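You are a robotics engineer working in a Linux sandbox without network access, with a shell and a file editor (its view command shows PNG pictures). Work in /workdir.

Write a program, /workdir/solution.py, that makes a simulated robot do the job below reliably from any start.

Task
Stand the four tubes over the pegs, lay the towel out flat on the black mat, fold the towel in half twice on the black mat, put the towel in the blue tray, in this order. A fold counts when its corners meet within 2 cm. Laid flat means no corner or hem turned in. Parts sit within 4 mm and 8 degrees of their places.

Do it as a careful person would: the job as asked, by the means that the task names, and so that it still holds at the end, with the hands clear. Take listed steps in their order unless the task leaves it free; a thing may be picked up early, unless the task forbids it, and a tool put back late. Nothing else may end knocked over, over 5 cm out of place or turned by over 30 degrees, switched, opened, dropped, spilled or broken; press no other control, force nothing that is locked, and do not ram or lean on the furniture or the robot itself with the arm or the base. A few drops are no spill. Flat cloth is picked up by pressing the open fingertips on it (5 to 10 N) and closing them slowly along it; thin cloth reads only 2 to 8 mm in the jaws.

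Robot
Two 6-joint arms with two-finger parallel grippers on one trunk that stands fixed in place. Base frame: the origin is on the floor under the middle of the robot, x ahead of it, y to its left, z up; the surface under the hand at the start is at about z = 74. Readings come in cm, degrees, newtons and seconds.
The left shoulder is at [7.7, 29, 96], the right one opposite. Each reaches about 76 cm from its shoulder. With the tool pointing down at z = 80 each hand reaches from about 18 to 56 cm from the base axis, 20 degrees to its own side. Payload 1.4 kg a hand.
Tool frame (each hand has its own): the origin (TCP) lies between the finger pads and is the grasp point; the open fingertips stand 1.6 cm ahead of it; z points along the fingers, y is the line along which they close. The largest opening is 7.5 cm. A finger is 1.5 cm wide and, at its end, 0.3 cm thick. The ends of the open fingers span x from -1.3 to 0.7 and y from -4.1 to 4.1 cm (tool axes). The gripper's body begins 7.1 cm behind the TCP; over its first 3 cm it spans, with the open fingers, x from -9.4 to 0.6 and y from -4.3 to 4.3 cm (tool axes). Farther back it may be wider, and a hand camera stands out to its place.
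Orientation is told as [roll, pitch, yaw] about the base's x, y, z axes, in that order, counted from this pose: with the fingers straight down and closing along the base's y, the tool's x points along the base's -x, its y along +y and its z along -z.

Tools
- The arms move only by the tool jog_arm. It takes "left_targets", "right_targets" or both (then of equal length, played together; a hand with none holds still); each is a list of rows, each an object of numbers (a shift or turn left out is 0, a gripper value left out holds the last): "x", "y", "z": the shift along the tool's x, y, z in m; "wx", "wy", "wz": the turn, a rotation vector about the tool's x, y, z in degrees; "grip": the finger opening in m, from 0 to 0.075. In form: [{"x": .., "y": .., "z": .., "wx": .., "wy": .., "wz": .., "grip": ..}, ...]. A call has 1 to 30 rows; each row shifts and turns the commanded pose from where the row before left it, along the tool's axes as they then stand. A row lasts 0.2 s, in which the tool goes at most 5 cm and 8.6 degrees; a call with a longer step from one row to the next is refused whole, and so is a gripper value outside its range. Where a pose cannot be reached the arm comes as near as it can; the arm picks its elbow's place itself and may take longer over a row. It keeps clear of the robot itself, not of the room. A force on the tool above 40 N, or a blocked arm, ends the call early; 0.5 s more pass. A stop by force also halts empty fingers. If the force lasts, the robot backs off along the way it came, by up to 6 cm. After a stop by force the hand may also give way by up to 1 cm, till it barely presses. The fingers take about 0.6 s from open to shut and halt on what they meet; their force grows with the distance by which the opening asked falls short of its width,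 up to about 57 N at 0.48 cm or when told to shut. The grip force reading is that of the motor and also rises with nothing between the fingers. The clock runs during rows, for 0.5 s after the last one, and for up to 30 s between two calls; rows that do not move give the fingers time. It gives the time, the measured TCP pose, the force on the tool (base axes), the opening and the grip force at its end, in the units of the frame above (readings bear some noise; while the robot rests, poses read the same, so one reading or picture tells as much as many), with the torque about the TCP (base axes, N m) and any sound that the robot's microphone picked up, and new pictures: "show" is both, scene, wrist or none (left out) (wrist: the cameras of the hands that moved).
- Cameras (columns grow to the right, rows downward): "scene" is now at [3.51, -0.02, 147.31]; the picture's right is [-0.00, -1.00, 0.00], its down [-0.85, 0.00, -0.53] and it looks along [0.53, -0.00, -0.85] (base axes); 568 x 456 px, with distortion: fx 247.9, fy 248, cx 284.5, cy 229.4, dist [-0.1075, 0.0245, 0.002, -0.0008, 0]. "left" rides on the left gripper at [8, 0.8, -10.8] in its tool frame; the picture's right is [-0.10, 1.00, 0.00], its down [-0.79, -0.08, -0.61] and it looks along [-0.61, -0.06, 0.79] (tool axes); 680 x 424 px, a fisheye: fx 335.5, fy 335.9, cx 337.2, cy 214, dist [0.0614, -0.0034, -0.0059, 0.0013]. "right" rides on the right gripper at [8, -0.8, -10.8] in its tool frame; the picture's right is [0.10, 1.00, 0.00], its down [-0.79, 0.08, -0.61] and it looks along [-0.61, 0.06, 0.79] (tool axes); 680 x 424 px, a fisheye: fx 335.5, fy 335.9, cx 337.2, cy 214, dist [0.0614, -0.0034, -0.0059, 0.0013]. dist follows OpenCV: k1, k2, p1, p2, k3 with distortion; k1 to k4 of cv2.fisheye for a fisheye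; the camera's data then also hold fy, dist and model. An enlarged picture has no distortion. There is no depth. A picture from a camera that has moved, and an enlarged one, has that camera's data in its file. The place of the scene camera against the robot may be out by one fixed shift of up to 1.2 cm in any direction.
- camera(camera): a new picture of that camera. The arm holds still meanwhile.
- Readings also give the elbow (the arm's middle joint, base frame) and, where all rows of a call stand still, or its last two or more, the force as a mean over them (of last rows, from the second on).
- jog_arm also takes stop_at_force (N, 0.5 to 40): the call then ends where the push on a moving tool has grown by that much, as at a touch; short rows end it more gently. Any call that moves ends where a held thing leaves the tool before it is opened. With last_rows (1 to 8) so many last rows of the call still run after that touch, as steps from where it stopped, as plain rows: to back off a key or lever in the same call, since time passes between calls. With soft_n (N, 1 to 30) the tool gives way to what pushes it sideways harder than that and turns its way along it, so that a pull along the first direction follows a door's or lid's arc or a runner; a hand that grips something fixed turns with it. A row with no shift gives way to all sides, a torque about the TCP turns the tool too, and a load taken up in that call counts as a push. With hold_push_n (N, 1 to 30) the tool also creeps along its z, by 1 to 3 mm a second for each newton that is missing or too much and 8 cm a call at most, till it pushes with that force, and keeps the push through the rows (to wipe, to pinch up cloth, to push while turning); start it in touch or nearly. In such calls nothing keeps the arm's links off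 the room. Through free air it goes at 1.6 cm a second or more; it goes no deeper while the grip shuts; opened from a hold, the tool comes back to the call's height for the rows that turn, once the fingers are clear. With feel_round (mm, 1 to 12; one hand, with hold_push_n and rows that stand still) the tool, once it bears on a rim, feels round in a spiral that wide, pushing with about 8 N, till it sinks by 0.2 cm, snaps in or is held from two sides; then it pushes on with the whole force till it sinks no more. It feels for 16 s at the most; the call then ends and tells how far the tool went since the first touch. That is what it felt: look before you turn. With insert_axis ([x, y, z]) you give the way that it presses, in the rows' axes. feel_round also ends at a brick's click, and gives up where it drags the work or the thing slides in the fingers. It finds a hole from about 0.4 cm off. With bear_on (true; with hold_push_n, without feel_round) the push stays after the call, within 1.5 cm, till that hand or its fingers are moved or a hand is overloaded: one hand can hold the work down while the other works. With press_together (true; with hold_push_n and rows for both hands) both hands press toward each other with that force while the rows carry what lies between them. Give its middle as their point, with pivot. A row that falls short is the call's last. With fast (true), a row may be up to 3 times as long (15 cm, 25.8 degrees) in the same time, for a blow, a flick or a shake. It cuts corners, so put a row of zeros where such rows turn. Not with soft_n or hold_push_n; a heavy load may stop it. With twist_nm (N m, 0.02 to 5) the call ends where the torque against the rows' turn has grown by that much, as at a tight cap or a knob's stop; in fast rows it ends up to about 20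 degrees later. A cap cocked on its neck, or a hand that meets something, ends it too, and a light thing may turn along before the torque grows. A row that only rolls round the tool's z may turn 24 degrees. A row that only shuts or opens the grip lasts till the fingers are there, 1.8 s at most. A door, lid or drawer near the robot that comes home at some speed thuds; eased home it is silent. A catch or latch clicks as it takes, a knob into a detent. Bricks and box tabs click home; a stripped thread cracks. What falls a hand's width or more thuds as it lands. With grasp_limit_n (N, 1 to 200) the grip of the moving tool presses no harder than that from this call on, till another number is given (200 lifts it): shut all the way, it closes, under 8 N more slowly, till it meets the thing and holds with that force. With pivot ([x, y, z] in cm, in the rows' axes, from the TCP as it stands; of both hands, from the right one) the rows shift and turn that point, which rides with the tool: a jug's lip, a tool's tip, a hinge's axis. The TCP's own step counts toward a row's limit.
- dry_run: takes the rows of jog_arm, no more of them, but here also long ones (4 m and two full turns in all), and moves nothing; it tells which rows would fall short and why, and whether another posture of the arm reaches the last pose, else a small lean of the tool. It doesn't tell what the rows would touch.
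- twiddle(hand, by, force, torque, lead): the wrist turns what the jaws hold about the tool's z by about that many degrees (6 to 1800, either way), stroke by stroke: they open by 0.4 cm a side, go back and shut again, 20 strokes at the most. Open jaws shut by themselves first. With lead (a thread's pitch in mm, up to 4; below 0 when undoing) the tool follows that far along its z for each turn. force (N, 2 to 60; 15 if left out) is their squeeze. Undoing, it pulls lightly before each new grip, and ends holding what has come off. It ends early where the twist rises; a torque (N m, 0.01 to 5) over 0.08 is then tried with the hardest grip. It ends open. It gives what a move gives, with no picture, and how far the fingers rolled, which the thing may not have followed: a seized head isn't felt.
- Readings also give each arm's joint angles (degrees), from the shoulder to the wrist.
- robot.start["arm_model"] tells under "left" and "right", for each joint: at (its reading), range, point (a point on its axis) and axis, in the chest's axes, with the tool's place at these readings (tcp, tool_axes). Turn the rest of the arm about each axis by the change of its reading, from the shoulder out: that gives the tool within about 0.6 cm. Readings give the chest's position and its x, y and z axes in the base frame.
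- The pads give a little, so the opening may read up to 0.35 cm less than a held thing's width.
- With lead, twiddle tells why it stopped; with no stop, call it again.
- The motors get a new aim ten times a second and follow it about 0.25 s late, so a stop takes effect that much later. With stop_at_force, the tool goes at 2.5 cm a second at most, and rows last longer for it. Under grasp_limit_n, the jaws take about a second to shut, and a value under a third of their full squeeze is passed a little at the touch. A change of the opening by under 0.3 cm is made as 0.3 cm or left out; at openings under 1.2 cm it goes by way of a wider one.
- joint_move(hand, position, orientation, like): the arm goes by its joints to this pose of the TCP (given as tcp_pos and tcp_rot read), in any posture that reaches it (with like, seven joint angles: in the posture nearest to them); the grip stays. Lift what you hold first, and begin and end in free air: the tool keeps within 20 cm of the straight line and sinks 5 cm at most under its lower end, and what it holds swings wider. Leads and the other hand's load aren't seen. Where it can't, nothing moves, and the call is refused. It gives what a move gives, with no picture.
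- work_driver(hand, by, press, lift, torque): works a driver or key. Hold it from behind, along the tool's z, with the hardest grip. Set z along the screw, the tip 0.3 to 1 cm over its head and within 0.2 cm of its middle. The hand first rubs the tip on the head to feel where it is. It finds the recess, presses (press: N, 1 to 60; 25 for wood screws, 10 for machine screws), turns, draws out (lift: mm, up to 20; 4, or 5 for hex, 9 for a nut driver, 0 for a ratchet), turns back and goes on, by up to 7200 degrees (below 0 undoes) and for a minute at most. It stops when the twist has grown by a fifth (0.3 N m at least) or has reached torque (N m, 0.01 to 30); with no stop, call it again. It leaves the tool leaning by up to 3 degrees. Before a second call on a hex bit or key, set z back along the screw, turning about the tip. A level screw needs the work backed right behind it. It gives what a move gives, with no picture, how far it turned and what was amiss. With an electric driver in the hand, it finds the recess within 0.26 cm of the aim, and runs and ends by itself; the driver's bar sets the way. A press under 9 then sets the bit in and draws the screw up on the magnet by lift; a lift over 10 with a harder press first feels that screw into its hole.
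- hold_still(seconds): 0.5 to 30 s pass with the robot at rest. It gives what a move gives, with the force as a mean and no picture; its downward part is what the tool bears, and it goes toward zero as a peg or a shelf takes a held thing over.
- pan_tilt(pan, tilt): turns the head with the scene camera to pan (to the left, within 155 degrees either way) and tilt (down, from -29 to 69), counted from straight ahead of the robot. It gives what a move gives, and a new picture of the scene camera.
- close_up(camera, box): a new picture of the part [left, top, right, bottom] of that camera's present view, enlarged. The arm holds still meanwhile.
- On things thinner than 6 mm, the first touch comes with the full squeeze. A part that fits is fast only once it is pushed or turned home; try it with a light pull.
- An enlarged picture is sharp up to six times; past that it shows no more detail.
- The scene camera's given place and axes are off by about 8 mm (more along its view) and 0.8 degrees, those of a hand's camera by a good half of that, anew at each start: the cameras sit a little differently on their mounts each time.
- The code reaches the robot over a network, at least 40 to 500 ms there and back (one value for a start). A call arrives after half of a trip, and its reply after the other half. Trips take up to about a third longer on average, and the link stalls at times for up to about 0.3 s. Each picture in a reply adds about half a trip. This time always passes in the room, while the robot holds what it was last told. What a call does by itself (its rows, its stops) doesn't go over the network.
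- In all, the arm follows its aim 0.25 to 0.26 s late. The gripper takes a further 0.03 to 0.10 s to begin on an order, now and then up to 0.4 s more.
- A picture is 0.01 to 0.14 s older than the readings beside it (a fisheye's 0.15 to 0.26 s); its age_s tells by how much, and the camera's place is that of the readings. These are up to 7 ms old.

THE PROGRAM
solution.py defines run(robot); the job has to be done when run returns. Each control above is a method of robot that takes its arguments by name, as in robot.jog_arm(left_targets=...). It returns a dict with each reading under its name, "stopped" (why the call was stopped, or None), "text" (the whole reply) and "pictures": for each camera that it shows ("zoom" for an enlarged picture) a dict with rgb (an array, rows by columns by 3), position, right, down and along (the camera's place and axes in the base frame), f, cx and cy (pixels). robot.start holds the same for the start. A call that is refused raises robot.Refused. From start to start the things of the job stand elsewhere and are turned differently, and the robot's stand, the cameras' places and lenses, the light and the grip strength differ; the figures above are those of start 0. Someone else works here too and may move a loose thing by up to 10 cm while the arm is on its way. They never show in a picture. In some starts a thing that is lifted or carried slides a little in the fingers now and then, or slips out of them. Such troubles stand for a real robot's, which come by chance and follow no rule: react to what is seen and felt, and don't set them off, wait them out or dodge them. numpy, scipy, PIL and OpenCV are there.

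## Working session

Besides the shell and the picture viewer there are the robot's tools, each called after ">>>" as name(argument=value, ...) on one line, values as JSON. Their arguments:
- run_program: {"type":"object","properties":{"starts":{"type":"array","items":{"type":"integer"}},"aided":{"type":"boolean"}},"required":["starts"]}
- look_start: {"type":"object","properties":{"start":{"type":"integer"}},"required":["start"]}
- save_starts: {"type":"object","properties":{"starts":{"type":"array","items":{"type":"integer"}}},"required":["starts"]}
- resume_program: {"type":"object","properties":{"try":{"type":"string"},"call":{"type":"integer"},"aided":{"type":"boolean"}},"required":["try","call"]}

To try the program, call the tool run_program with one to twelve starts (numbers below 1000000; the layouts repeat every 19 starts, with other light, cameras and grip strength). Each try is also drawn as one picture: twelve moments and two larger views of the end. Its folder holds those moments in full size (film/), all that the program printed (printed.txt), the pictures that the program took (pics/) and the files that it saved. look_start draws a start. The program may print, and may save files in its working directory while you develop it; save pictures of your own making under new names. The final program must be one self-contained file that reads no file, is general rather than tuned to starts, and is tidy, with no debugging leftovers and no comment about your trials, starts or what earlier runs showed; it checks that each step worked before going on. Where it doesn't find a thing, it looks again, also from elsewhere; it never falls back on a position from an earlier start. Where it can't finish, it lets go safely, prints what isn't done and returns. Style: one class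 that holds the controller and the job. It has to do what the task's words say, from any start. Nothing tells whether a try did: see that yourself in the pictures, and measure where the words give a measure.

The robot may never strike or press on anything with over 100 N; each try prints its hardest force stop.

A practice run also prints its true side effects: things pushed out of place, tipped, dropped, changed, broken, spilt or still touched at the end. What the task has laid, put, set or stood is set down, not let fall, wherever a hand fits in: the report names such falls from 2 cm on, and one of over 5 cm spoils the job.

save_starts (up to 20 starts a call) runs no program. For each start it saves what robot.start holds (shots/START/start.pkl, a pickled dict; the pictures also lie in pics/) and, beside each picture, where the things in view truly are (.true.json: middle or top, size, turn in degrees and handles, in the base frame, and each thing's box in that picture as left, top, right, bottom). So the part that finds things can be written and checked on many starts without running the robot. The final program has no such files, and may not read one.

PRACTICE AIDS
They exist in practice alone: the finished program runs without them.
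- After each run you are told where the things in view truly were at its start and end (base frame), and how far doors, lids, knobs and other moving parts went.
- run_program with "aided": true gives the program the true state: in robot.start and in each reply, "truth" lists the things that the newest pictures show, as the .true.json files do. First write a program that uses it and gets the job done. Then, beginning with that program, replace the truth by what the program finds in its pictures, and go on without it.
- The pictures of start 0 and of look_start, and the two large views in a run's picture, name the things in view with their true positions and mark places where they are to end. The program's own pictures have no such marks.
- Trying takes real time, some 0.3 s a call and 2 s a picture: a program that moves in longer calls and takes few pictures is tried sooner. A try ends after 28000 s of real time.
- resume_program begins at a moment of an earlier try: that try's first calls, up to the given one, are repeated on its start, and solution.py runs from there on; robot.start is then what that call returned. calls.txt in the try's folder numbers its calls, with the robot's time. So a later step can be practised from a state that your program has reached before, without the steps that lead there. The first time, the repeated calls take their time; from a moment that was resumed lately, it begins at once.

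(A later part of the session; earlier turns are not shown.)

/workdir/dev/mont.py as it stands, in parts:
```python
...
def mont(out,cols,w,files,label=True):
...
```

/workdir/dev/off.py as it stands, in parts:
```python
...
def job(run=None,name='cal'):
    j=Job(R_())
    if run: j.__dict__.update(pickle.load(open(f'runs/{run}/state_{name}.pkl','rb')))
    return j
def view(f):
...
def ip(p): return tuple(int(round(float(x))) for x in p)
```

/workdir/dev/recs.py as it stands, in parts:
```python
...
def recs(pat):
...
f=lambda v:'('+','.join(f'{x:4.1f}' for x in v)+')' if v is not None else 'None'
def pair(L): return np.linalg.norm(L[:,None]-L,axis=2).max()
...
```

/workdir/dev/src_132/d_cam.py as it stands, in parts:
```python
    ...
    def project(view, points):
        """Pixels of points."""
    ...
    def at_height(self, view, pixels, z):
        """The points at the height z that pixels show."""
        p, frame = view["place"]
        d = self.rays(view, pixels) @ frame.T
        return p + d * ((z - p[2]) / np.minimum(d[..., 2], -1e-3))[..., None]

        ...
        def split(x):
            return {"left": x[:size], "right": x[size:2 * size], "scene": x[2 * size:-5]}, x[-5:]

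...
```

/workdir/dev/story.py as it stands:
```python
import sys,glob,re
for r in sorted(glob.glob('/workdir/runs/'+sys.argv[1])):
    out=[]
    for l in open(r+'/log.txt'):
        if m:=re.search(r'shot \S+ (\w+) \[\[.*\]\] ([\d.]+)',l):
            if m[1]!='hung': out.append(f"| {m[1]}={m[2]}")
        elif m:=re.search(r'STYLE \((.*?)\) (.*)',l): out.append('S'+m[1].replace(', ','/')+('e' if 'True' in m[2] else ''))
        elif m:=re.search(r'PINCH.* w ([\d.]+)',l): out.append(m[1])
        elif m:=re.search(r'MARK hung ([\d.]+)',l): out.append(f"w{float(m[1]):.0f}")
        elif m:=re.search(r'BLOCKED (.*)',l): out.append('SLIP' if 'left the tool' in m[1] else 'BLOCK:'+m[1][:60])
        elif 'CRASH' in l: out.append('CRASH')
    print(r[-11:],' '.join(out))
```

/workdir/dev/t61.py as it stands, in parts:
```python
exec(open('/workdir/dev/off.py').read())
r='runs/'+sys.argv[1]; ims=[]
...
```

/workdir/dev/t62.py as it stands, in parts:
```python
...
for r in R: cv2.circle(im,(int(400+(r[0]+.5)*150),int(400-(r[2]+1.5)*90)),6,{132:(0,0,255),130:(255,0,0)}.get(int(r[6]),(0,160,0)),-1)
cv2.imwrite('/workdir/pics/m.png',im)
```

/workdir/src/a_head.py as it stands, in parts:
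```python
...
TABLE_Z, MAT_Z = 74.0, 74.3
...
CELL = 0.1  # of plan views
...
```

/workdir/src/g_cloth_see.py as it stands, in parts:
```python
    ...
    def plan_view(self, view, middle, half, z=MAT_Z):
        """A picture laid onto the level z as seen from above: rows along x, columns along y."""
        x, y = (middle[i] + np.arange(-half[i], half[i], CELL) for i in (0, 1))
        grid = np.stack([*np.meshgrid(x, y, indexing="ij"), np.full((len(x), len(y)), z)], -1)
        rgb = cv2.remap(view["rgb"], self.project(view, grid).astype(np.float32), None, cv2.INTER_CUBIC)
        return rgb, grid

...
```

```bash
cd /workdir; cat > dev/r3.py <<'E'
import sys; sys.path.insert(0,'/workdir/dev')
from recs import *
RS=recs(sys.argv[1])
def pxy(L): return np.linalg.norm(L[:,None,:2]-L[:,:2],axis=2).max()
for n,d in RS:
    if 'flat' not in d: continue
    a=d['flat']; F=a['F']; P=a['P']
    print(f"== {n} bias",P.get('bias'),'near',f(F[0][:2]),f(F[1][:2]),'far',f(F[2][:2]),f(F[3][:2]),'miss',a['missing'])
    for t in ('fold1','fold11','fold12'):
        if t in d:
            b=d[t]; L=b['L']
            print(f"  {t:7}",'mv',f((L[3]-a['L'][3])[:2]),f((L[0]-a['L'][0])[:2]),'| err',f(L[2]-L[3]),f(L[1]-L[0]),'| off',f(b['off'][0][:2]),f(b['off'][1][:2]),round(b['area']))
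    for t in ('release','mid','fold2','fold21','fold22','tray'):
        if t in d and d[t]['L'] is not None:
            b=d[t]; L=b['L']
            print(f"  {t:7}",*[f(L[i]-L[0]) for i in (1,2,3)],f'| {pxy(L):.1f} {pair(L):.1f} |',*(['L1-est',f((L[0]-F[1])[:2]),'off',f(b['off'][:2]),b['seen']] if 'off' in b else []),round(b['area']) if 'area' in b else '')
E
python3 dev/r3.py '141_*'; python3 dev/story.py '141_*' | cut -c1-900
```

```text
== 144.0 bias -0.3 near (30.6,16.9) (30.6,-16.2) far (56.5,16.6) (55.3,-16.8) miss [-0.21  0.41  0.21 -0.21]
  fold1   mv ( 1.2, 0.8) (-0.2, 0.1) | err ( 0.5,-0.9, 0.7) ( 0.3, 0.6, 0.0) | off ( 1.0,-0.4) ( 0.3, 0.1) 427
  fold11  mv ( 1.2, 0.8) (-0.2, 0.1) | err (-0.4,-1.1, 1.1) ( 0.4, 0.6, 0.1) | off ( 0.0,-0.5) ( 0.3, 0.1) 418
  release ( 0.6,-0.3, 0.0) ( 3.4, 0.0,-0.2) ( 0.7, 1.5, 3.3) | 3.4 4.7 | 
  mid     ( 0.6,-0.3, 0.0) ( 3.3, 0.0,-0.2) ( 0.1,-0.2, 0.2) | 3.3 3.3 | 
  fold2   ( 0.5,-0.2, 0.0) ( 2.5, 0.2,-0.1) (-0.4, 0.5, 0.3) | 2.9 2.9 | L1-est (-0.1, 0.5) off ( 0.1, 0.7) 1.0 215
  tray    ( 0.5,-0.1, 0.1) ( 2.8, 0.8,-0.1) (-1.3, 1.8,-0.3) | 4.2 4.2 | 228
== 144.1 bias 0.1 near (29.4,16.8) (28.0,-16.4) far (54.4,15.1) (53.3,-18.4) miss [0.03 0.19 0.52 0.13]
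  fold1   mv ( 0.4, 0.4) ( 0.3, 0.1) | err ( 0.0,-1.6, 0.4) ( 0.5,-0.9, 0.0) | off ( 0.1,-0.4) (-0.0,-0.6) 428
  release ( 0.5,-1.0,-0.2) ( 1.2,-0.8,-0.4) ( 1.2,-0.4, 2.4) | 1.4 2.8 | 
  mid     ( 0.4,-1.1,-0.2) ( 0.8,-0.6,-0.2) ( 1.0,-0.8, 0.3) | 1.3 1.3 | 
  fold2   ( 0.4,-1.1,-0.2) ( 0.8,-1.0,-0.2) ( 0.3,-0.6, 0.6) | 1.3 1.3 | L1-est (-0.2, 0.5) off ( 0.5,-0.0) 1.0 224
== 145.0 bias 0.1 near (31.7,11.9) (29.2,-21.1) far (57.1, 9.0) (54.7,-23.9) miss [ 0.13  0.53  0.17 -0.24]
== 145.1 bias -0.3 near (31.4,12.6) (31.1,-20.9) far (57.0,11.2) (56.3,-21.9) miss [ 0.75  0.45  0.67 -0.47]
  fold1   mv (-0.6, 0.0) ( 0.0,-0.3) | err ( 0.9,-0.8, 0.4) (-0.1,-0.3, 0.5) | off ( 1.3,-0.9) (-0.3,-0.1) 443
  fold11  mv (-0.7, 0.0) ( 0.0,-0.3) | err (-0.5,-1.2, 0.5) (-0.1,-0.7, 0.4) | off (-0.1,-1.2) (-0.3,-0.4) 439
  release ( 0.1,-1.0, 0.1) ( 0.5, 0.3, 0.7) ( 1.9,-0.1, 1.5) | 2.0 2.4 | 
  mid     ( 0.1,-1.0, 0.0) ( 0.6, 0.7, 0.6) ( 1.9, 0.3, 1.3) | 2.2 2.6 | 
  fold2   ( 0.1,-1.0, 0.0) ( 0.6, 0.7, 0.4) ( 0.8, 1.2, 1.0) | 2.3 2.5 | L1-est (-0.2, 0.3) off ( 0.6, 1.3) 1.0 222
  tray    ( 0.1,-0.9, 0.1) ( 0.4, 1.5, 0.5) ( 0.6, 1.8, 1.0) | 2.7 2.9 | 224
== 146.0 bias -0.3 near (31.0,19.2) (30.4,-13.9) far (56.8,18.3) (55.8,-14.9) miss [0.52 0.44 0.14 0.23]
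  fold1   mv (-0.5, 0.2) (-0.1,-0.1) | err (-0.8,-1.0,-0.5) (-0.3,-0.6, 1.0) | off (-0.5,-0.7) (-0.9,-0.6) 455
  fold11  mv (-0.5, 0.2) (-0.1,-0.1) | err (-0.6,-1.0,-0.4) ( 0.5,-0.9, 0.8) | off (-0.4,-0.7) (-0.3,-0.7) 452
  release ( 0.3,-1.0, 0.3) (-0.2,-0.5, 1.3) ( 2.4,-0.4, 1.0) | 2.6 2.6 | 
  mid     ( 0.3,-1.0, 0.3) (-0.1,-0.4, 1.3) ( 2.1, 0.0, 1.2) | 2.2 2.4 | 
  fold2   ( 0.3,-1.1, 0.2) (-0.2,-0.6, 1.1) ( 1.9, 0.3, 0.8) | 2.3 2.3 | L1-est (-0.1, 0.5) off ( 0.0, 1.2) 1.0 235
  tray    ( 0.3,-1.0, 0.3) (-0.1, 0.4, 1.0) ( 0.5, 2.1, 1.0) | 3.1 3.2 | 240
== 146.1 bias 0.1 near (31.1,19.2) (32.1,-14.0) far (56.8,18.5) (57.8,-14.2) miss [0.74 0.07 0.45 0.34]
  fold1   mv (-1.0,-0.1) (-0.1, 0.0) | err (-0.8,-1.2,-0.2) ( 0.5,-0.2, 1.2) | off (-0.1,-0.7) (-0.3,-0.2) 437
  release (-0.3,-0.4, 0.1) (-0.2,-0.2, 0.9) ( 3.0, 0.1, 0.8) | 3.3 3.4 | 
  mid     (-0.3,-0.4, 0.1) (-0.2,-0.1, 1.1) ( 3.1, 0.7, 0.7) | 3.6 3.6 | 
  fold2   (-0.3,-0.4, 0.5) (-0.3,-0.2, 0.6) ( 1.5, 0.7, 0.8) | 2.1 2.1 | L1-est ( 0.0, 0.1) off ( 0.5, 1.3) 1.0 233
  tray    (-0.3,-0.2, 0.5) (-0.4, 0.8, 0.8) ( 1.7, 2.0, 0.7) | 3.0 3.0 | 236
== 148.0 bias -0.3 near (30.3,17.5) (31.8,-15.0) far (55.8,18.4) (57.5,-14.8) miss [ 0.22  0.35  0.42 -0.25]
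  fold1   mv (-0.2, 0.2) ( 0.0, 0.0) | err (-0.2, 0.8, 0.8) ( 0.3,-0.1, 0.9) | off ( 0.1, 0.3) (-0.2,-0.1) 416
  release (-0.6,-0.3, 0.7) ( 1.0,-1.0, 1.0) ( 1.0, 1.3, 1.3) | 2.3 2.3 | 
  mid     (-0.7,-0.3, 0.6) ( 0.9,-1.1, 1.0) ( 0.4, 1.2, 1.1) | 2.4 2.4 | 
  fold2   (-0.7,-0.4, 0.4) ( 0.8,-1.2, 0.7) ( 0.1, 1.5, 0.9) | 2.8 2.8 | L1-est ( 0.3,-0.2) off ( 0.2, 1.3) 1.0 212
  tray    (-0.5,-0.3, 1.5) ( 0.8,-0.9, 2.1) (-0.2, 0.9, 1.4) | 2.1 2.4 | 214
== 149.0 bias 0.1 near (29.4,19.9) (30.1,-13.7) far (54.7,19.2) (55.8,-14.0) miss [0.17 0.7  0.44 0.5 ]
  fold1   mv ( 0.0, 0.1) ( 0.3, 0.0) | err ( 0.0,-0.2, 0.4) (18.7, 8.4,-0.8) | off ( 1.0,-0.2) (-0.8, 0.2) 483
== 149.1 bias -0.3 near (29.4,18.9) (28.7,-14.2) far (55.3,17.9) (54.4,-15.4) miss [-0.07  0.56 -0.11 -0.27]
  fold1   mv (-0.1, 0.0) (-0.2,-0.3) | err ( 0.3,-0.3, 1.5) (-0.4,-0.7, 0.3) | off ( 0.1,-0.5) (-0.3,-0.7) 439
  release (-0.3,-1.1, 0.4) ( 4.8, 2.5,-0.1) ( 1.3, 2.9, 4.0) | 6.2 6.2 | 
  mid     (-0.3,-1.1, 0.4) ( 4.8, 2.5,-0.1) ( 0.7, 1.9, 3.2) | 6.2 6.2 | 
  fold2   (-0.3,-1.2, 0.4) ( 4.4, 2.0, 0.0) (-0.4, 1.1, 1.9) | 5.6 5.6 | L1-est ( 0.1,-0.0) off (-0.1, 0.6) 1.0 215
  tray    (-1.4,-0.8, 0.5) ( 4.1,-1.3,-0.4) ( 1.3, 6.2, 0.4) | 8.1 8.1 | 230
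== 150.0 bias -0.3 near (31.1,16.7) (31.6,-16.2) far (56.3,16.6) (56.5,-16.4) miss [-0.18  0.49  0.48 -0.14]
  fold1   mv (-0.4,-0.1) ( 0.8,-1.0) | err (-0.1,-0.5, 0.1) (-1.9,-0.1, 0.5) | off ( 0.0,-0.5) (-2.5,-0.4) 444
  fold11  mv (-0.4,-0.1) ( 0.9,-0.9) | err (-0.4,-1.2, 0.0) ( 1.7,-0.6, 0.4) | off (-0.2,-1.1) ( 0.8,-0.8) 427
  fold12  mv (-0.4,-0.1) ( 0.8,-0.9) | err (-0.4,-1.2, 0.0) ( 0.7,-0.6, 0.4) | off (-0.2,-1.1) (-0.0,-0.8) 430
  release ( 0.3,-0.7, 0.3) (-0.2,-1.7, 1.1) ( 0.5,-1.6, 1.9) | 1.7 2.5 | 
  mid     ( 0.3,-0.7, 0.3) (-0.1,-1.7, 1.1) ( 0.1,-0.9, 1.8) | 1.7 2.0 | 
  fold2   ( 0.3,-0.6, 0.2) (-0.1,-1.7, 0.4) (-0.2,-0.6, 1.1) | 1.7 1.7 | L1-est ( 0.6,-0.3) off ( 0.1,-0.2) 1.0 221
  tray    ( 0.1,-0.6, 0.2) (-0.2,-1.5, 0.7) (-0.8,-0.3, 1.5) | 1.5 1.7 | 215
== 151.0 bias 0.1 near (27.6,20.1) (29.4,-13.1) far (53.5,21.6) (55.6,-11.5) miss [ 0.51 -0.19  0.3   0.52]
  fold1   mv ( 0.2,-0.5) ( 1.7,-1.0) | err (-1.2,-0.2, 0.2) (-0.1, 0.6, 0.9) | off (-0.2,-0.1) (-0.9, 0.2) 448
  fold11  mv ( 0.2,-0.5) ( 1.7,-1.0) | err (-1.2,-0.2, 0.2) ( 1.2, 0.6, 1.2) | off (-0.2,-0.1) ( 0.0, 0.1) 445
  release ( 0.7, 0.3, 0.2) (-1.2,-0.8, 0.0) ( 0.4, 2.0, 3.0) | 3.2 4.4 | 
  mid     ( 0.7, 0.2, 0.2) (-1.0,-1.0, 0.0) (-0.1, 1.2, 0.8) | 2.4 2.5 | 
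  fold2   ( 0.7, 0.2, 0.2) (-1.0,-1.0, 0.0) (-0.5, 1.4, 0.6) | 2.5 2.5 | L1-est ( 1.7,-1.4) off (-1.9,-1.4) 0.73 232
  tray    ( 0.8, 0.1, 0.2) (-0.8,-1.4, 0.0) (-0.3, 0.9, 1.0) | 2.4 2.6 | 230
== 151.1 bias -0.3 near (28.6,19.4) (27.2,-14.1) far (53.6,17.5) (52.9,-15.9) miss [ 0.32  0.37  0.44 -0.28]
  fold1   mv ( 0.0, 0.3) ( 0.3,-0.2) | err ( 0.3,-0.3, 1.0) ( 2.0,-0.2, 0.1) | off ( 0.4,-0.5) ( 1.6, 0.2) 422
  fold11  mv ( 0.0, 0.3) ( 0.3,-0.2) | err ( 0.4,-0.4, 0.9) (-0.3, 0.1, 0.3) | off ( 0.4,-0.6) (-0.4, 0.2) 432
  release ( 0.0,-0.6, 0.3) ( 0.0, 0.1, 0.4) ( 2.0,-0.2, 0.7) | 2.0 2.1 | 
  mid     ( 0.0,-0.5, 0.2) ( 0.0, 0.3, 0.4) ( 2.0, 0.3, 0.5) | 2.2 2.2 | 
  fold2   ( 0.0,-0.6, 0.2) (-0.3, 0.0, 0.2) ( 0.9, 0.4, 0.7) | 1.3 1.4 | L1-est (-0.1, 0.5) off (-0.4, 0.7) 1.0 212
  tray    (-0.1,-0.4, 0.2) (-0.4, 0.3, 0.2) ( 0.5, 0.1, 0.8) | 0.9 1.1 | 197
== 152.0 bias -0.3 near (31.9,17.8) (31.8,-15.7) far (57.1,16.4) (57.0,-16.3) miss [ 0.22  0.79  0.6  -0.15]
  fold1   mv (-0.2, 0.1) (-0.4, 0.0) | err ( 0.6,-1.8, 0.7) ( 0.2,-0.9, 0.0) | off ( 0.7,-1.1) (-0.2,-0.3) 441
  fold11  mv (-0.2, 0.1) (-0.3,-0.1) | err ( 0.4,-2.1, 1.0) ( 0.2,-0.8, 0.1) | off ( 0.3,-1.2) (-0.2,-0.3) 438
  release ( 0.2,-1.0, 0.1) ( 0.2,-0.2, 0.3) ( 0.6,-0.7, 1.5) | 1.0 1.8 | 
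  mid     ( 0.1,-1.0, 0.2) ( 0.2,-0.1, 0.3) ( 0.3,-0.3, 1.5) | 1.0 1.6 | 
  fold2   (-0.0,-1.0, 0.0) ( 0.4,-0.2, 0.1) (-0.1,-0.2, 0.5) | 1.0 1.0 | L1-est (-0.2,-0.0) off ( 0.0,-0.3) 1.0 211
  tray    (-0.3,-0.5, 0.4) ( 0.0, 1.1, 0.2) (-1.2, 1.8, 0.5) | 2.5 2.5 | 216
== 153.0 bias 0.1 near (31.5,11.2) (29.3,-21.7) far (57.2, 9.2) (54.9,-23.8) miss [ 0.28  0.41 -0.09  0.36]
  fold1   mv (-0.1, 0.1) ( 0.0,-0.2) | err (-1.2,-0.2, 1.0) (-0.1,-1.5, 0.6) | off (-0.8,-0.4) (-0.5,-0.7) 434
  fold11  mv (-0.1, 0.2) ( 0.0,-0.2) | err (-0.4,-0.3, 1.0) ( 0.2,-1.4, 0.5) | off (-0.0,-0.2) (-0.3,-0.7) 436
  release (-0.3,-1.4, 0.0) ( 0.5,-1.5, 0.7) ( 0.9,-0.8, 1.2) | 1.6 1.8 | 
  mid     (-0.3,-1.3, 0.0) ( 0.2,-1.1, 0.7) ( 0.6, 0.8, 2.0) | 2.3 3.0 | 
  fold2   (-0.3,-1.3, 0.0) ( 0.2,-1.1, 0.7) ( 0.1, 0.7, 0.7) | 2.0 2.2 | L1-est (-0.1, 0.3) off (-0.2, 0.9) 1.0 216
  tray    (-0.4,-1.4, 0.1) ( 0.2,-1.1, 0.7) (-1.7, 2.8, 0.1) | 4.4 4.4 | 225
== 153.1 bias -0.3 near (30.9,12.1) (31.1,-21.2) far (56.5,11.2) (56.8,-21.9) miss [ 0.64  0.58  0.2  -0.3 ]
  fold1   mv (-0.6, 0.1) ( 0.0,-0.5) | err (-0.2,-0.9, 1.2) (-0.1,-0.6, 0.2) | off (-0.5,-0.8) (-0.3,-0.6) 440
  fold11  mv (-0.6, 0.1) ( 0.0,-0.5) | err ( 0.2,-0.8, 1.1) (-0.1,-0.6, 0.1) | off (-0.1,-0.7) (-0.3,-0.6) 439
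  release (-0.1,-0.5, 0.2) ( 0.6,-0.2, 0.4) ( 0.9, 0.1, 0.9) | 1.2 1.4 | 
  mid     (-0.1,-0.5, 0.2) ( 0.4, 0.2, 0.5) ( 0.4, 1.4, 0.7) | 2.0 2.0 | 
  fold2   (-0.1,-0.6, 0.2) ( 0.3, 0.3, 0.4) (-0.4, 2.2, 0.1) | 2.8 2.8 | L1-est ( 0.1,-0.1) off (-0.5, 2.1) 0.82 217
== 154.0 bias -0.3 near (32.6,17.5) (31.5,-15.6) far (58.3,15.5) (56.9,-17.1) miss [ 0.12  0.42  0.45 -0.07]
== 154.1 bias 0.1 near (31.9,17.9) (31.9,-15.5) far (57.4,16.9) (57.3,-16.1) miss [ 0.53  0.34  0.57 -0.43]
  fold1   mv ( 0.1, 0.2) ( 0.4,-0.1) | err (-0.2,-2.0, 0.5) ( 0.3,-0.6, 0.1) | off ( 0.3,-1.2) ( 0.4, 0.1) 462
  release ( 0.9,-0.9,-0.1) ( 0.1, 1.0,-0.1) ( 1.1, 1.3, 0.9) | 2.2 2.4 | 
  mid     ( 0.9,-0.9, 0.0) (-0.2, 1.1,-0.2) ( 1.1, 1.4, 0.8) | 2.3 2.4 | 
  fold2   ( 0.8,-0.9,-0.1) (-0.2, 1.0,-0.3) (-0.7, 2.0, 0.2) | 3.3 3.3 | L1-est ( 0.1, 0.1) off (-0.7, 2.2) 1.0 233
== 155.0 bias 0.1 near (30.0,16.2) (30.2,-17.1) far (55.4,15.7) (55.5,-17.5) miss [ 0.64  0.36  0.68 -0.19]
  fold1   mv ( 0.3, 0.6) (-0.2, 0.2) | err (-1.5,-1.6, 0.4) (-0.1,-0.6, 0.2) | off (-1.3,-0.8) (-0.5,-0.1) 431
  fold11  mv ( 0.3, 0.6) (-0.2, 0.2) | err (-0.0,-1.2, 0.2) (-0.1,-0.6, 0.2) | off ( 0.1,-0.6) (-0.4,-0.1) 433
  release (-0.2,-0.9, 0.0) (-0.2,-0.9, 0.2) ( 1.4,-0.5, 0.8) | 1.7 1.8 | 
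  mid     (-0.1,-0.9, 0.1) (-0.3,-0.7, 0.2) ( 1.5,-0.1, 0.8) | 1.9 2.0 | 
  fold2   (-0.1,-1.0, 0.1) (-0.3,-0.8, 0.2) ( 0.9, 0.5, 0.7) | 1.8 1.9 | L1-est (-0.2, 0.3) off ( 0.6,-0.0) 1.55 214
  tray    (-0.1,-0.5, 1.6) ( 0.0,-0.4, 1.6) ( 0.5, 0.8, 1.3) | 1.4 1.7 | 215
41_start144 | see=0.3 | see=0.2 0.21 0.84 w25 | see=0.58 0.42 0.19 w32 | see=0.6 0.21 0.25 w41 | see=0.57 0.17 0.21 w33 | see=0.63 0.23 0.42 w32 | see=0.65 0.34 0.21 w33 | see=0.54 0.17 0.15 w31 | see=0.98 0.13 0.19 | fold1=0.91 | fold1=0.55 | fold1=0.49 | fold1=0.49 0.34 | fold2=0.25 0.19 | tray=0.27 | see=0.27 | see=0.37 0.19 0.19 w41 BLOCK:stopped in row 3 (right hand): the force on the tool passed  | see=0.53 0.21 0.25 w29 BLOCK:a pose was out of reach | see=0.95 | see=0.96 0.19 0.21 w32 | see=0.99 BLOCK:stopped in row 3 (left hand): the force on the tool passed i | see=0.99 0.27 0.27 w31 | see=0.98 | see=0.99 0.21 0.21 | fold1=0.95 | fold1=0.59 | fold1=0.5 0.34 | fold2=0.26 0.02
41_start145 | see=0.31 | see=0.44 0.7 0.11 w31 | see=0.67 0.18 0.18 w28 | see=0.69 0.0 0.15 | see=0.69 0.18 0.26 w21 | see=0.9 0.18 0.22 w31 | see=0.99 0.0 0.26 | see=0.96 0.15 0.26 w31 | see=0.98 0.22 0.18 w31 | see=0.99 | see=0.99 0.18 0.22 w31 | see=1.0 0.26 0.22 w32 | see=1.0 | see=1.0 0.18 0.22 w31 | see=1.0 0.26 0.18 w31 | see=0.98 | see=0.99 0.18 0.26 w31 | see=0.97 0.22 0.18 w32 | see=1.0 | see=1.0 0.22 0.26 | fold1=0.96 | fold1=0.63 | fold1=0.53 | fold1=0.52 0.74 | fold2=0.26 0.44 | tray=0.28
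41_start146 | see=0.3 | see=0.43 0.1 0.17 w29 | see=0.45 0.2 0.23 w38 | see=0.62 0.15 0.15 w24 | see=1.0 0.15 0.25 w30 | see=0.99 | see=0.99 SLIP | see=0.99 | see=0.99 0.2 0.17 w31 | see=1.0 0.25 0.2 w31 | see=1.0 | see=1.0 0.2 0.2 | fold1=0.96 | fold1=0.57 | fold1=0.53 | fold1=0.52 0.33 | fold2=0.28 0.35 | tray=0.29 | see=0.29 | see=0.35 0.2 0.82 w33 | see=0.63 0.25 0.25 w27 | see=0.97 0.25 0.2 w31 | see=0.99 | see=1.0 0.28 0.25 | fold1=0.96 | fold1=0.57 | fold1=0.51 0.33 | fold2=0.27 0.35 | tray=0.28
41_start147 | see=0.31 | see=0.17 | see=0.27 0.0 0.36 BLOCK:stopped in row 7 (left hand): the force on the tool passed i | see=0.26 0.4 0.33 w21 | see=0.25 BLOCK:a pose was out of reach | see=0.25 BLOCK:stopped in row 14 (left hand): the arm was blocked (arm near | see=0.25 0.26 | see=0.17 | see=0.33 0.17 0.2 w38 | see=0.51 0.17 0.23 w32 | see=0.99 0.17 0.23 w31 | see=1.0 | see=1.0 0.13 0.23 w31 | see=0.93 0.26 0.26 w31 | see=0.99 | see=0.99 SLIP | see=0.97 | see=0.96 0.73 0.26 w31 | see=1.0 | see=1.0 0.2 0.2 w32 | see=0.97 0.26 0.26 w31 | see=0.99 | see=0.99 0.2 0.23 w31 | see=0.99 0.23 0.23 w31 BLOCK:stopped in row 4 (left hand): the force on the tool passed i | see=1.0 | see=1.0 0.2 0.2 w31 | see=0.99 0.2 0.2 w31 | see=0.99 | see=0.99 0.26 0.2 w32 | see=0.98
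41_start148 | see=0.3 | see=0.31 0.0 0.24 | see=0.36 0.32 0.38 w22 | see=0.46 0.35 0.28 w23 | see=0.52 0.17 0.17 w20 | see=0.8 0.21 0.17 w31 | see=0.99 0.24 0.21 w32 | see=0.99 | see=0.99 0.28 0.21 | fold1=0.93 | fold1=0.59 | fold1=0.49 0.32 | fold2=0.27 0.17 | tray=0.26 | see=0.26 | see=0.32 0.35 0.24 w23 | see=0.32 SLIP | see=0.32 BLOCK:a pose was out of reach | see=0.32 0.0 0.0 | see=0.32 0.32 0.17 w29 | see=0.45 0.14 0.24 w27 | see=0.95 0.21 0.21 w31 | see=0.99 0.24 0.21 w32 | see=1.0 | see=1.0 0.28 0.24 w31 | see=1.0 0.21 0.17 w31 | see=0.89 0.17 0.21 w31 | see=0.98 0.21 0.14 w31 | see=0.83
41_start149 | see=0.3 | see=0.42 0.67 0.14 w28 | see=0.39 0.2 0.23 w26 | see=0.79 0.19 0.2 w25 | see=0.97 0.19 0.26 w31 | see=1.0 | see=1.0 0.02 0.24 | see=0.97 | see=0.97 0.14 1.92 | fold1=0.96 | fold1=0.73 | fold1=0.57 | see=0.57 0.19 0.16 w33 | see=0.62 0.34 0.19 w32 | see=0.6 0.24 0.18 w24 | see=1.0 0.19 0.19 w31 | see=1.0 0.24 0.2 w31 BLOCK:stopped in row 5 (right hand): the force on the tool passed  | see=1.0 | see=1.0 0.28 0.17 | fold1=0.97 | fold1=0.6 | fold1=0.51 0.58 | fold2=0.27 0.16 | tray=0.27
41_start150 | see=0.31 | see=0.45 0.18 0.22 w27 | see=0.43 0.18 0.25 w19 | see=0.61 0.22 0.18 w23 | see=0.98 0.25 0.14 w24 | see=1.0 0.25 0.25 w23 | see=1.0 0.14 0.22 w29 | see=0.97 0.18 0.18 w31 | see=0.99 0.76 0.14 w31 | see=0.99 0.18 0.25 | fold1=0.93 | fold1=0.57 | fold1=0.53 | fold1=0.5 | fold1=0.5 0.58 | fold2=0.27 0.22 | tray=0.27 | see=0.27 | see=0.28 0.22 0.29 w34 | see=0.54 0.25 0.18 w30 | see=0.44 0.22 0.22 w29 | see=0.46 0.25 0.18 w30 | see=0.88 0.22 0.25 w31 | see=0.98 0.22 0.22 w31 | see=1.0
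41_start151 | see=0.31 | see=0.18 0.23 0.18 w16 | see=0.38 0.23 0.16 w37 | see=0.52 0.21 0.18 w31 | see=0.99 | see=0.99 0.26 0.21 | fold1=0.92 | fold1=0.59 | fold1=0.52 | fold1=0.51 0.36 | fold2=0.28 0.21 | tray=0.28 | see=0.28 | see=0.38 0.26 0.21 w31 BLOCK:stopped in row 5 (right hand): the force on the tool passed  | see=0.6 0.23 0.21 w27 | see=0.89 0.23 0.31 w29 | see=0.94 0.16 0.18 w31 | see=1.0 0.23 0.18 w31 | see=0.99 0.26 0.18 | fold1=0.96 | fold1=0.63 | fold1=0.49 | fold1=0.51 0.34 | fold2=0.25 0.42 | tray=0.26
41_start152 | see=0.31 | see=0.32 0.34 0.23 w22 | see=0.6 0.17 0.15 w24 | see=0.8 0.0 0.17 | see=0.8 0.17 0.21 w26 | see=0.89 0.21 0.19 w31 | see=0.97 | see=0.97 0.25 0.25 w31 | see=0.97 0.23 0.25 w31 | see=0.99 | see=0.99 0.21 0.25 w31 | see=0.97 0.23 0.23 w31 | see=0.99 | see=0.99 0.25 0.25 w32 | see=0.97 0.23 0.25 w31 | see=0.98 | see=0.99 0.21 0.25 w31 | see=0.97 0.25 0.25 w31 | see=0.99 | see=1.0 0.19 0.21 | fold1=0.96 | fold1=0.62 | fold1=0.52 | fold1=0.52 0.34 | fold2=0.26 0.32 | tray=0.27
41_start153 | see=0.31 | see=0.22 0.26 0.18 w21 | see=0.29 0.26 0.15 w25 | see=0.8 0.18 0.22 w29 | see=0.99 0.18 0.22 | fold1=0.95 | fold1=0.6 | fold1=0.51 | fold1=0.5 0.33 | fold2=0.26 0.18 | tray=0.28 | see=0.28 | see=0.28 0.33 0.18 w27 | see=0.43 0.37 0.22 w25 | see=0.46 0.22 0.15 w23 | see=1.0 0.18 0.18 w32 | see=0.98 0.18 0.26 w32 | see=0.98 0.22 0.0 | see=0.97 0.18 0.26 w31 | see=0.97 0.22 0.18 w32 | see=1.0 | see=1.0 0.26 0.26 | fold1=0.94 | fold1=0.61 | fold1=0.51 | fold1=0.51 0.85 | fold2=0.26 0.04
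41_start154 | see=0.3 | see=0.45 0.37 0.71 w24 | see=0.47 0.27 0.24 w20 | see=0.67 0.17 0.2 w23 | see=0.78 0.17 0.2 w30 | see=0.98 0.17 0.17 w31 | see=0.98 | see=0.99 0.0 0.2 | see=0.98 0.2 0.2 w31 | see=0.98 0.24 0.17 w32 | see=0.87 0.2 0.2 w31 | see=0.97 0.2 0.17 w31 | see=0.88 0.2 0.2 w31 | see=0.99 0.2 0.2 w31 | see=1.0 | see=1.0 0.24 0.24 | fold1=0.96 | fold1=0.63 | fold1=0.54 0.27 | fold2=0.29 0.0
41_start155 | see=0.31 | see=0.39 0.28 0.25 w30 | see=0.42 0.16 0.21 w20 | see=0.98 0.23 0.16 w30 | see=0.94 0.21 0.23 w31 | see=0.93 0.16 0.21 w31 | see=1.0 | see=1.0 0.23 0.25 w31 | see=0.98 0.23 0.23 w32 | see=0.99 | see=1.0 0.23 0.23 w31 | see=0.97 0.23 0.25 w31 | see=0.99 | see=0.99 0.16 0.18 w31 | see=0.98 0.18 0.21 w31 | see=0.97 0.18 0.25 w31 | see=0.98 0.25 0.23 w32 BLOCK:stopped in row 5 (left hand): the force on the tool passed i | see=0.98 0.23 0.21 w31 | see=0.98 0.23 0.25 w32 | see=0.99 | see=1.0 0.18 0.21 | fold1=0.94 | fold1=0.62 | fold1=0.51 | fold1=0.5 0.41 | fold2=0.26 0.16 | tray=0.25
```

```bash
cd /workdir; cat dev/mont.py; cat > dev/t63.py <<'E'
exec(open('/workdir/dev/off.py').read())
from recs import *
pat,tags=sys.argv[1],sys.argv[2].split(','); sel=sys.argv[3].split(',') if len(sys.argv)>3 and sys.argv[3] else None; ims=[]
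for n,d in recs(pat):
    if 'fold2' not in d or (sel and n not in sel): continue
    for t in tags:
        if t not in d: ims.append(np.zeros((400,400,3),np.uint8)); continue
        b=d[t]; v=view(b['run']+'/'+b['pic']); j=job(); CELL=0.04
        L=b['L'] if b['L'] is not None else d['tray']['L']; mid=L[0][:2]+[5.5,6]
        rgb,grid=j.plan_view(v,mid,(9,10),MAT_Z+0.7); im=np.clip(rgb[::-1,::-1,::-1]*(215/np.percentile(rgb,97)),0,255).astype(np.uint8).copy(); H,W=im.shape[:2]
        P=lambda p: ip((W-1-(p[1]-grid[0,0,1])/CELL,H-1-(p[0]-grid[0,0,0])/CELL))
        for k,p in enumerate(L):
            q=j.at_height(v,j.project(v,p),MAT_Z+0.7); cv2.circle(im,P(q),4,[(255,0,0),(0,255,0),(0,255,255),(255,0,255)][k],-1)
        cv2.putText(im,f'{n} {t}',(5,22),0,0.7,(0,255,255),2); ims.append(im)
mont('pics/m.png',int(sys.argv[4]) if len(sys.argv)>4 else 4,500,ims)
E
python3 dev/t63.py '141_*' release '' 4
```

```text
import sys,cv2,numpy as np,os
# usage: mont.py out cols width files...
def mont(out,cols,w,files,label=True):
    ims=[]
    for f in files:
        im=cv2.imread(f) if isinstance(f,str) else f
        im=cv2.resize(im,(w,int(im.shape[0]*w/im.shape[1])),interpolation=cv2.INTER_AREA if w<im.shape[1] else cv2.INTER_CUBIC)
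        if label and isinstance(f,str):
            parts=f.split('/'); t=(parts[1].replace('_start',':')+' ' if parts[0]=='runs' else '')+parts[-1][:-4]
            cv2.putText(im,t,(3,13),0,0.42,(0,0,0),3);cv2.putText(im,t,(3,13),0,0.42,(0,255,255),1)
        ims.append(im)
    rows=[]
    for i in range(0,len(ims),cols):
        r=ims[i:i+cols];h=max(x.shape[0] for x in r)
        row=np.zeros((h,w*cols,3),np.uint8)
        for j,x in enumerate(r): row[:x.shape[0],j*w:(j+1)*w]=x
        rows.append(row)
    cv2.imwrite(out,np.vstack(rows))
if __name__=='__main__':
    mont(sys.argv[1],int(sys.argv[2]),int(sys.argv[3]),sys.argv[4:])
```

View /workdir/pics/m.png

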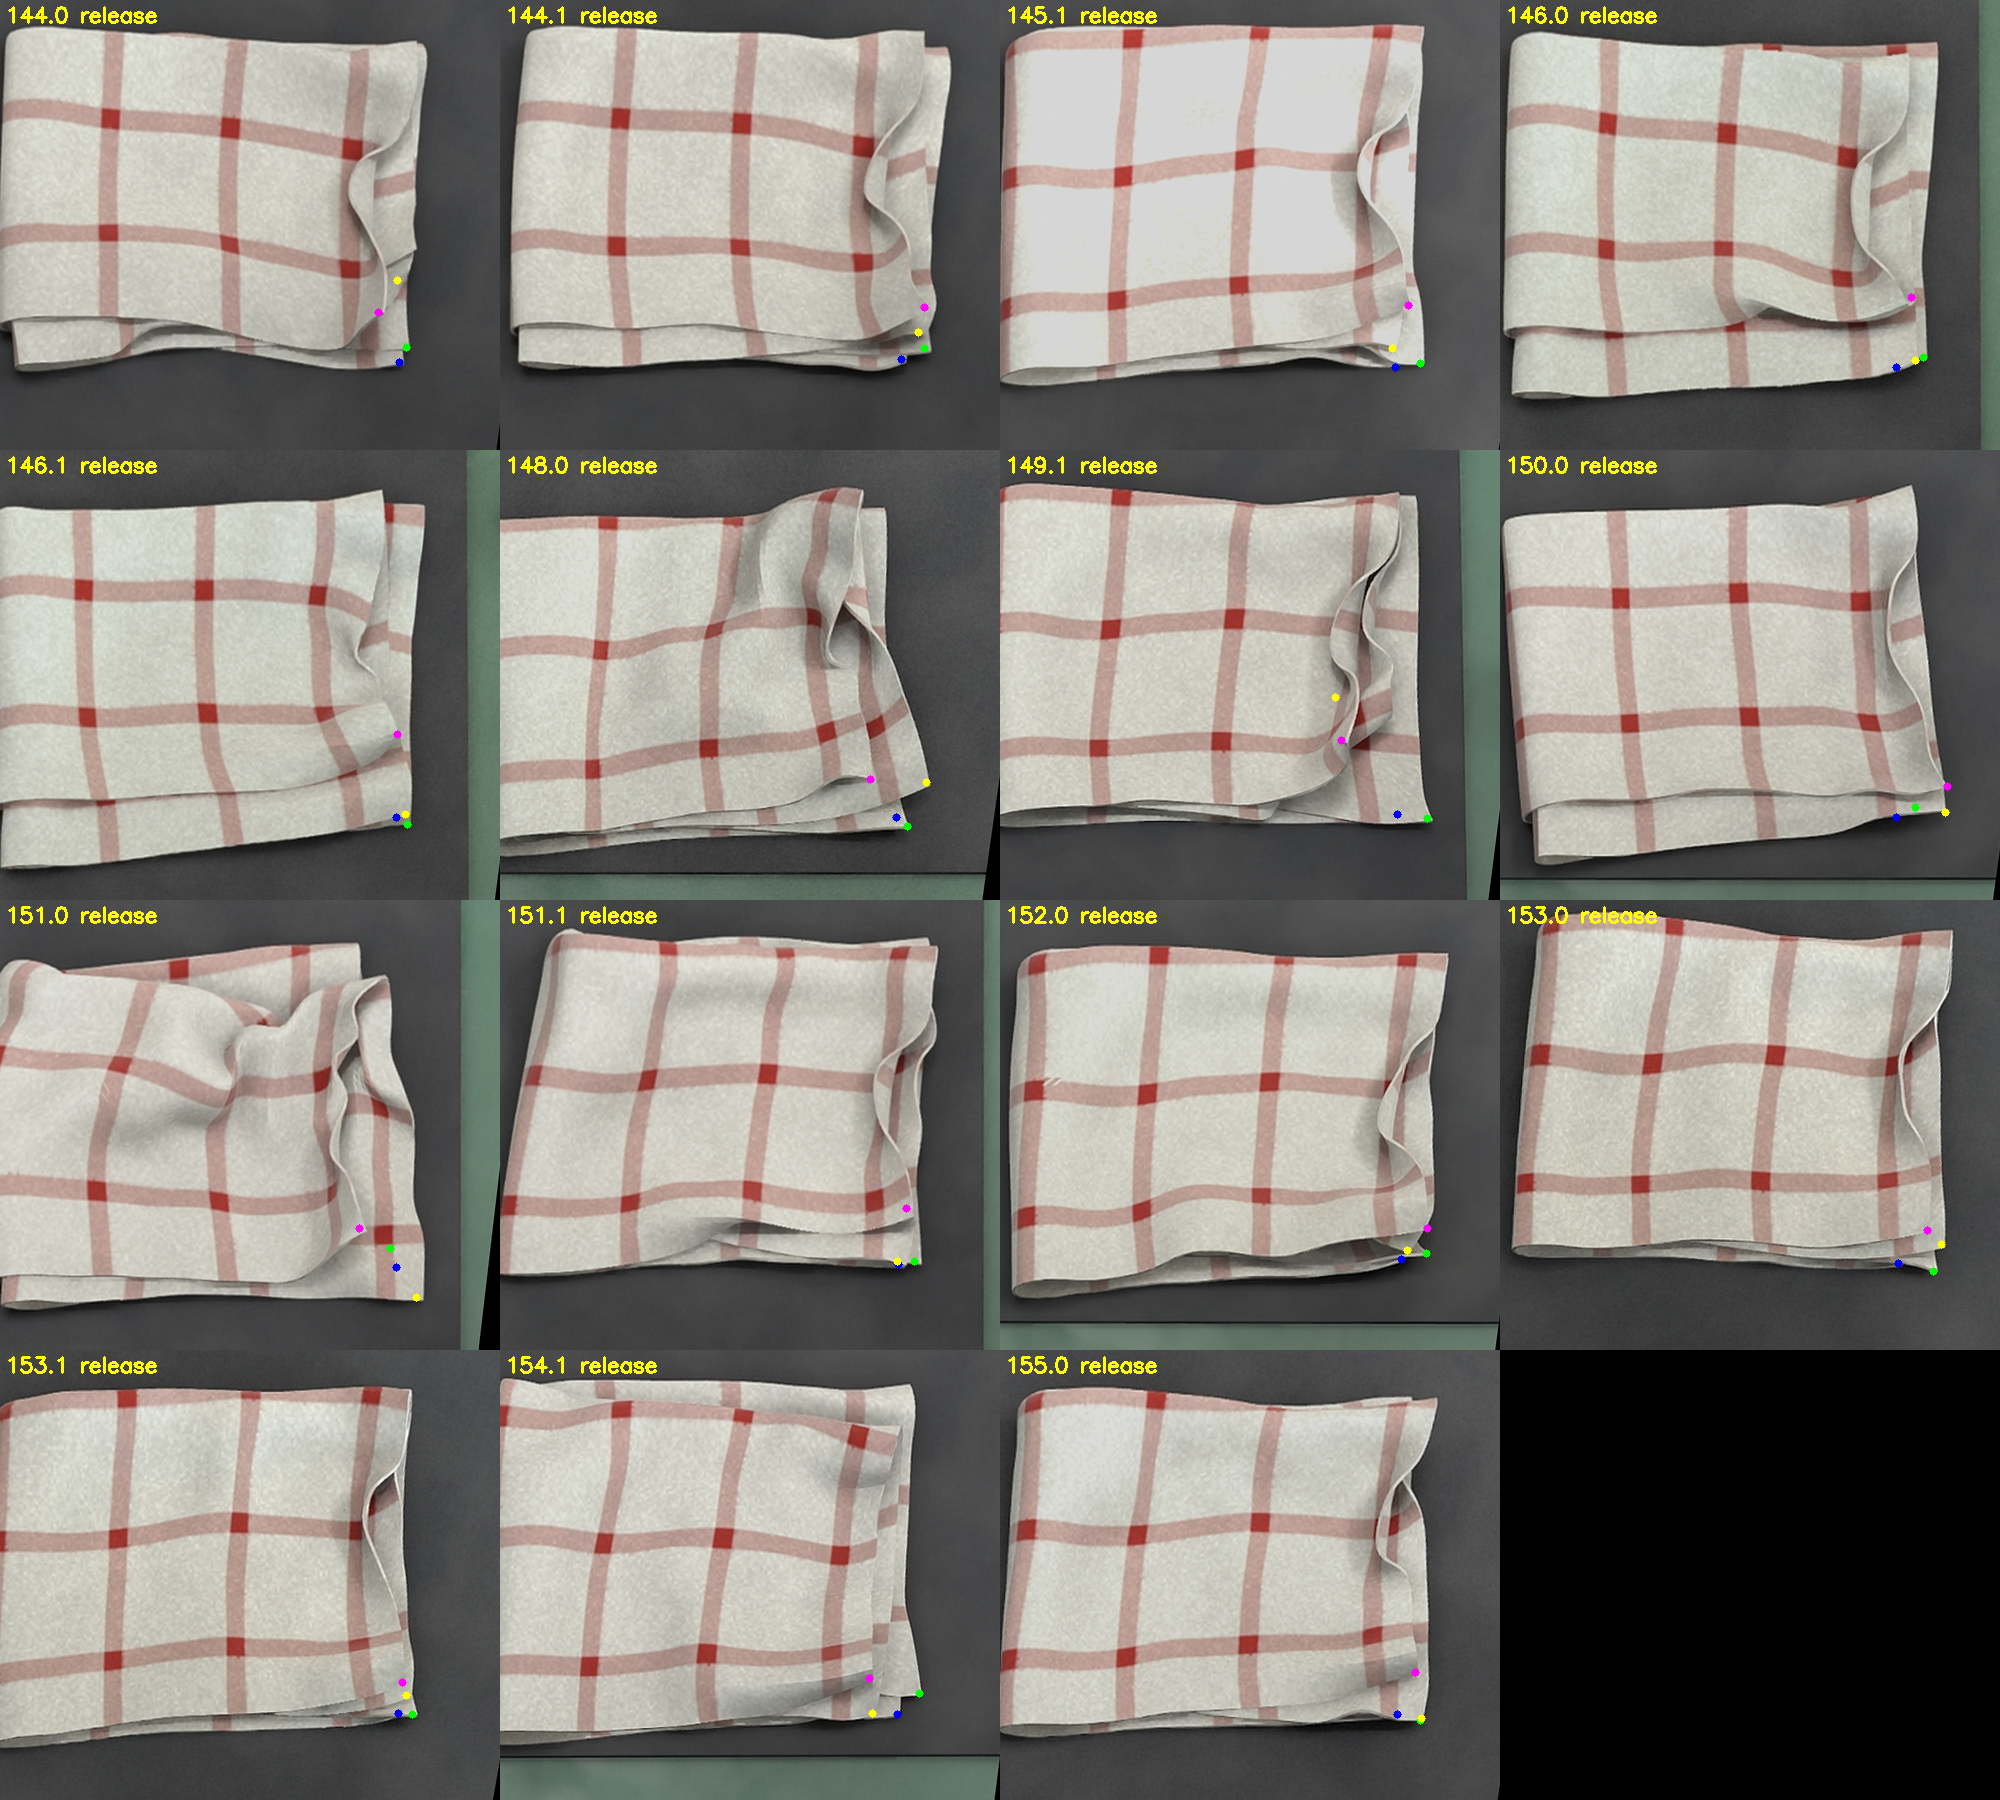

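```bash
cd /workdir; python3 dev/t63.py '141_*' corner '' 4; cp pics/m.png pics/m1.png; python3 dev/t63.py '141_*' tray2 '' 4
```

```text
(no output)
```

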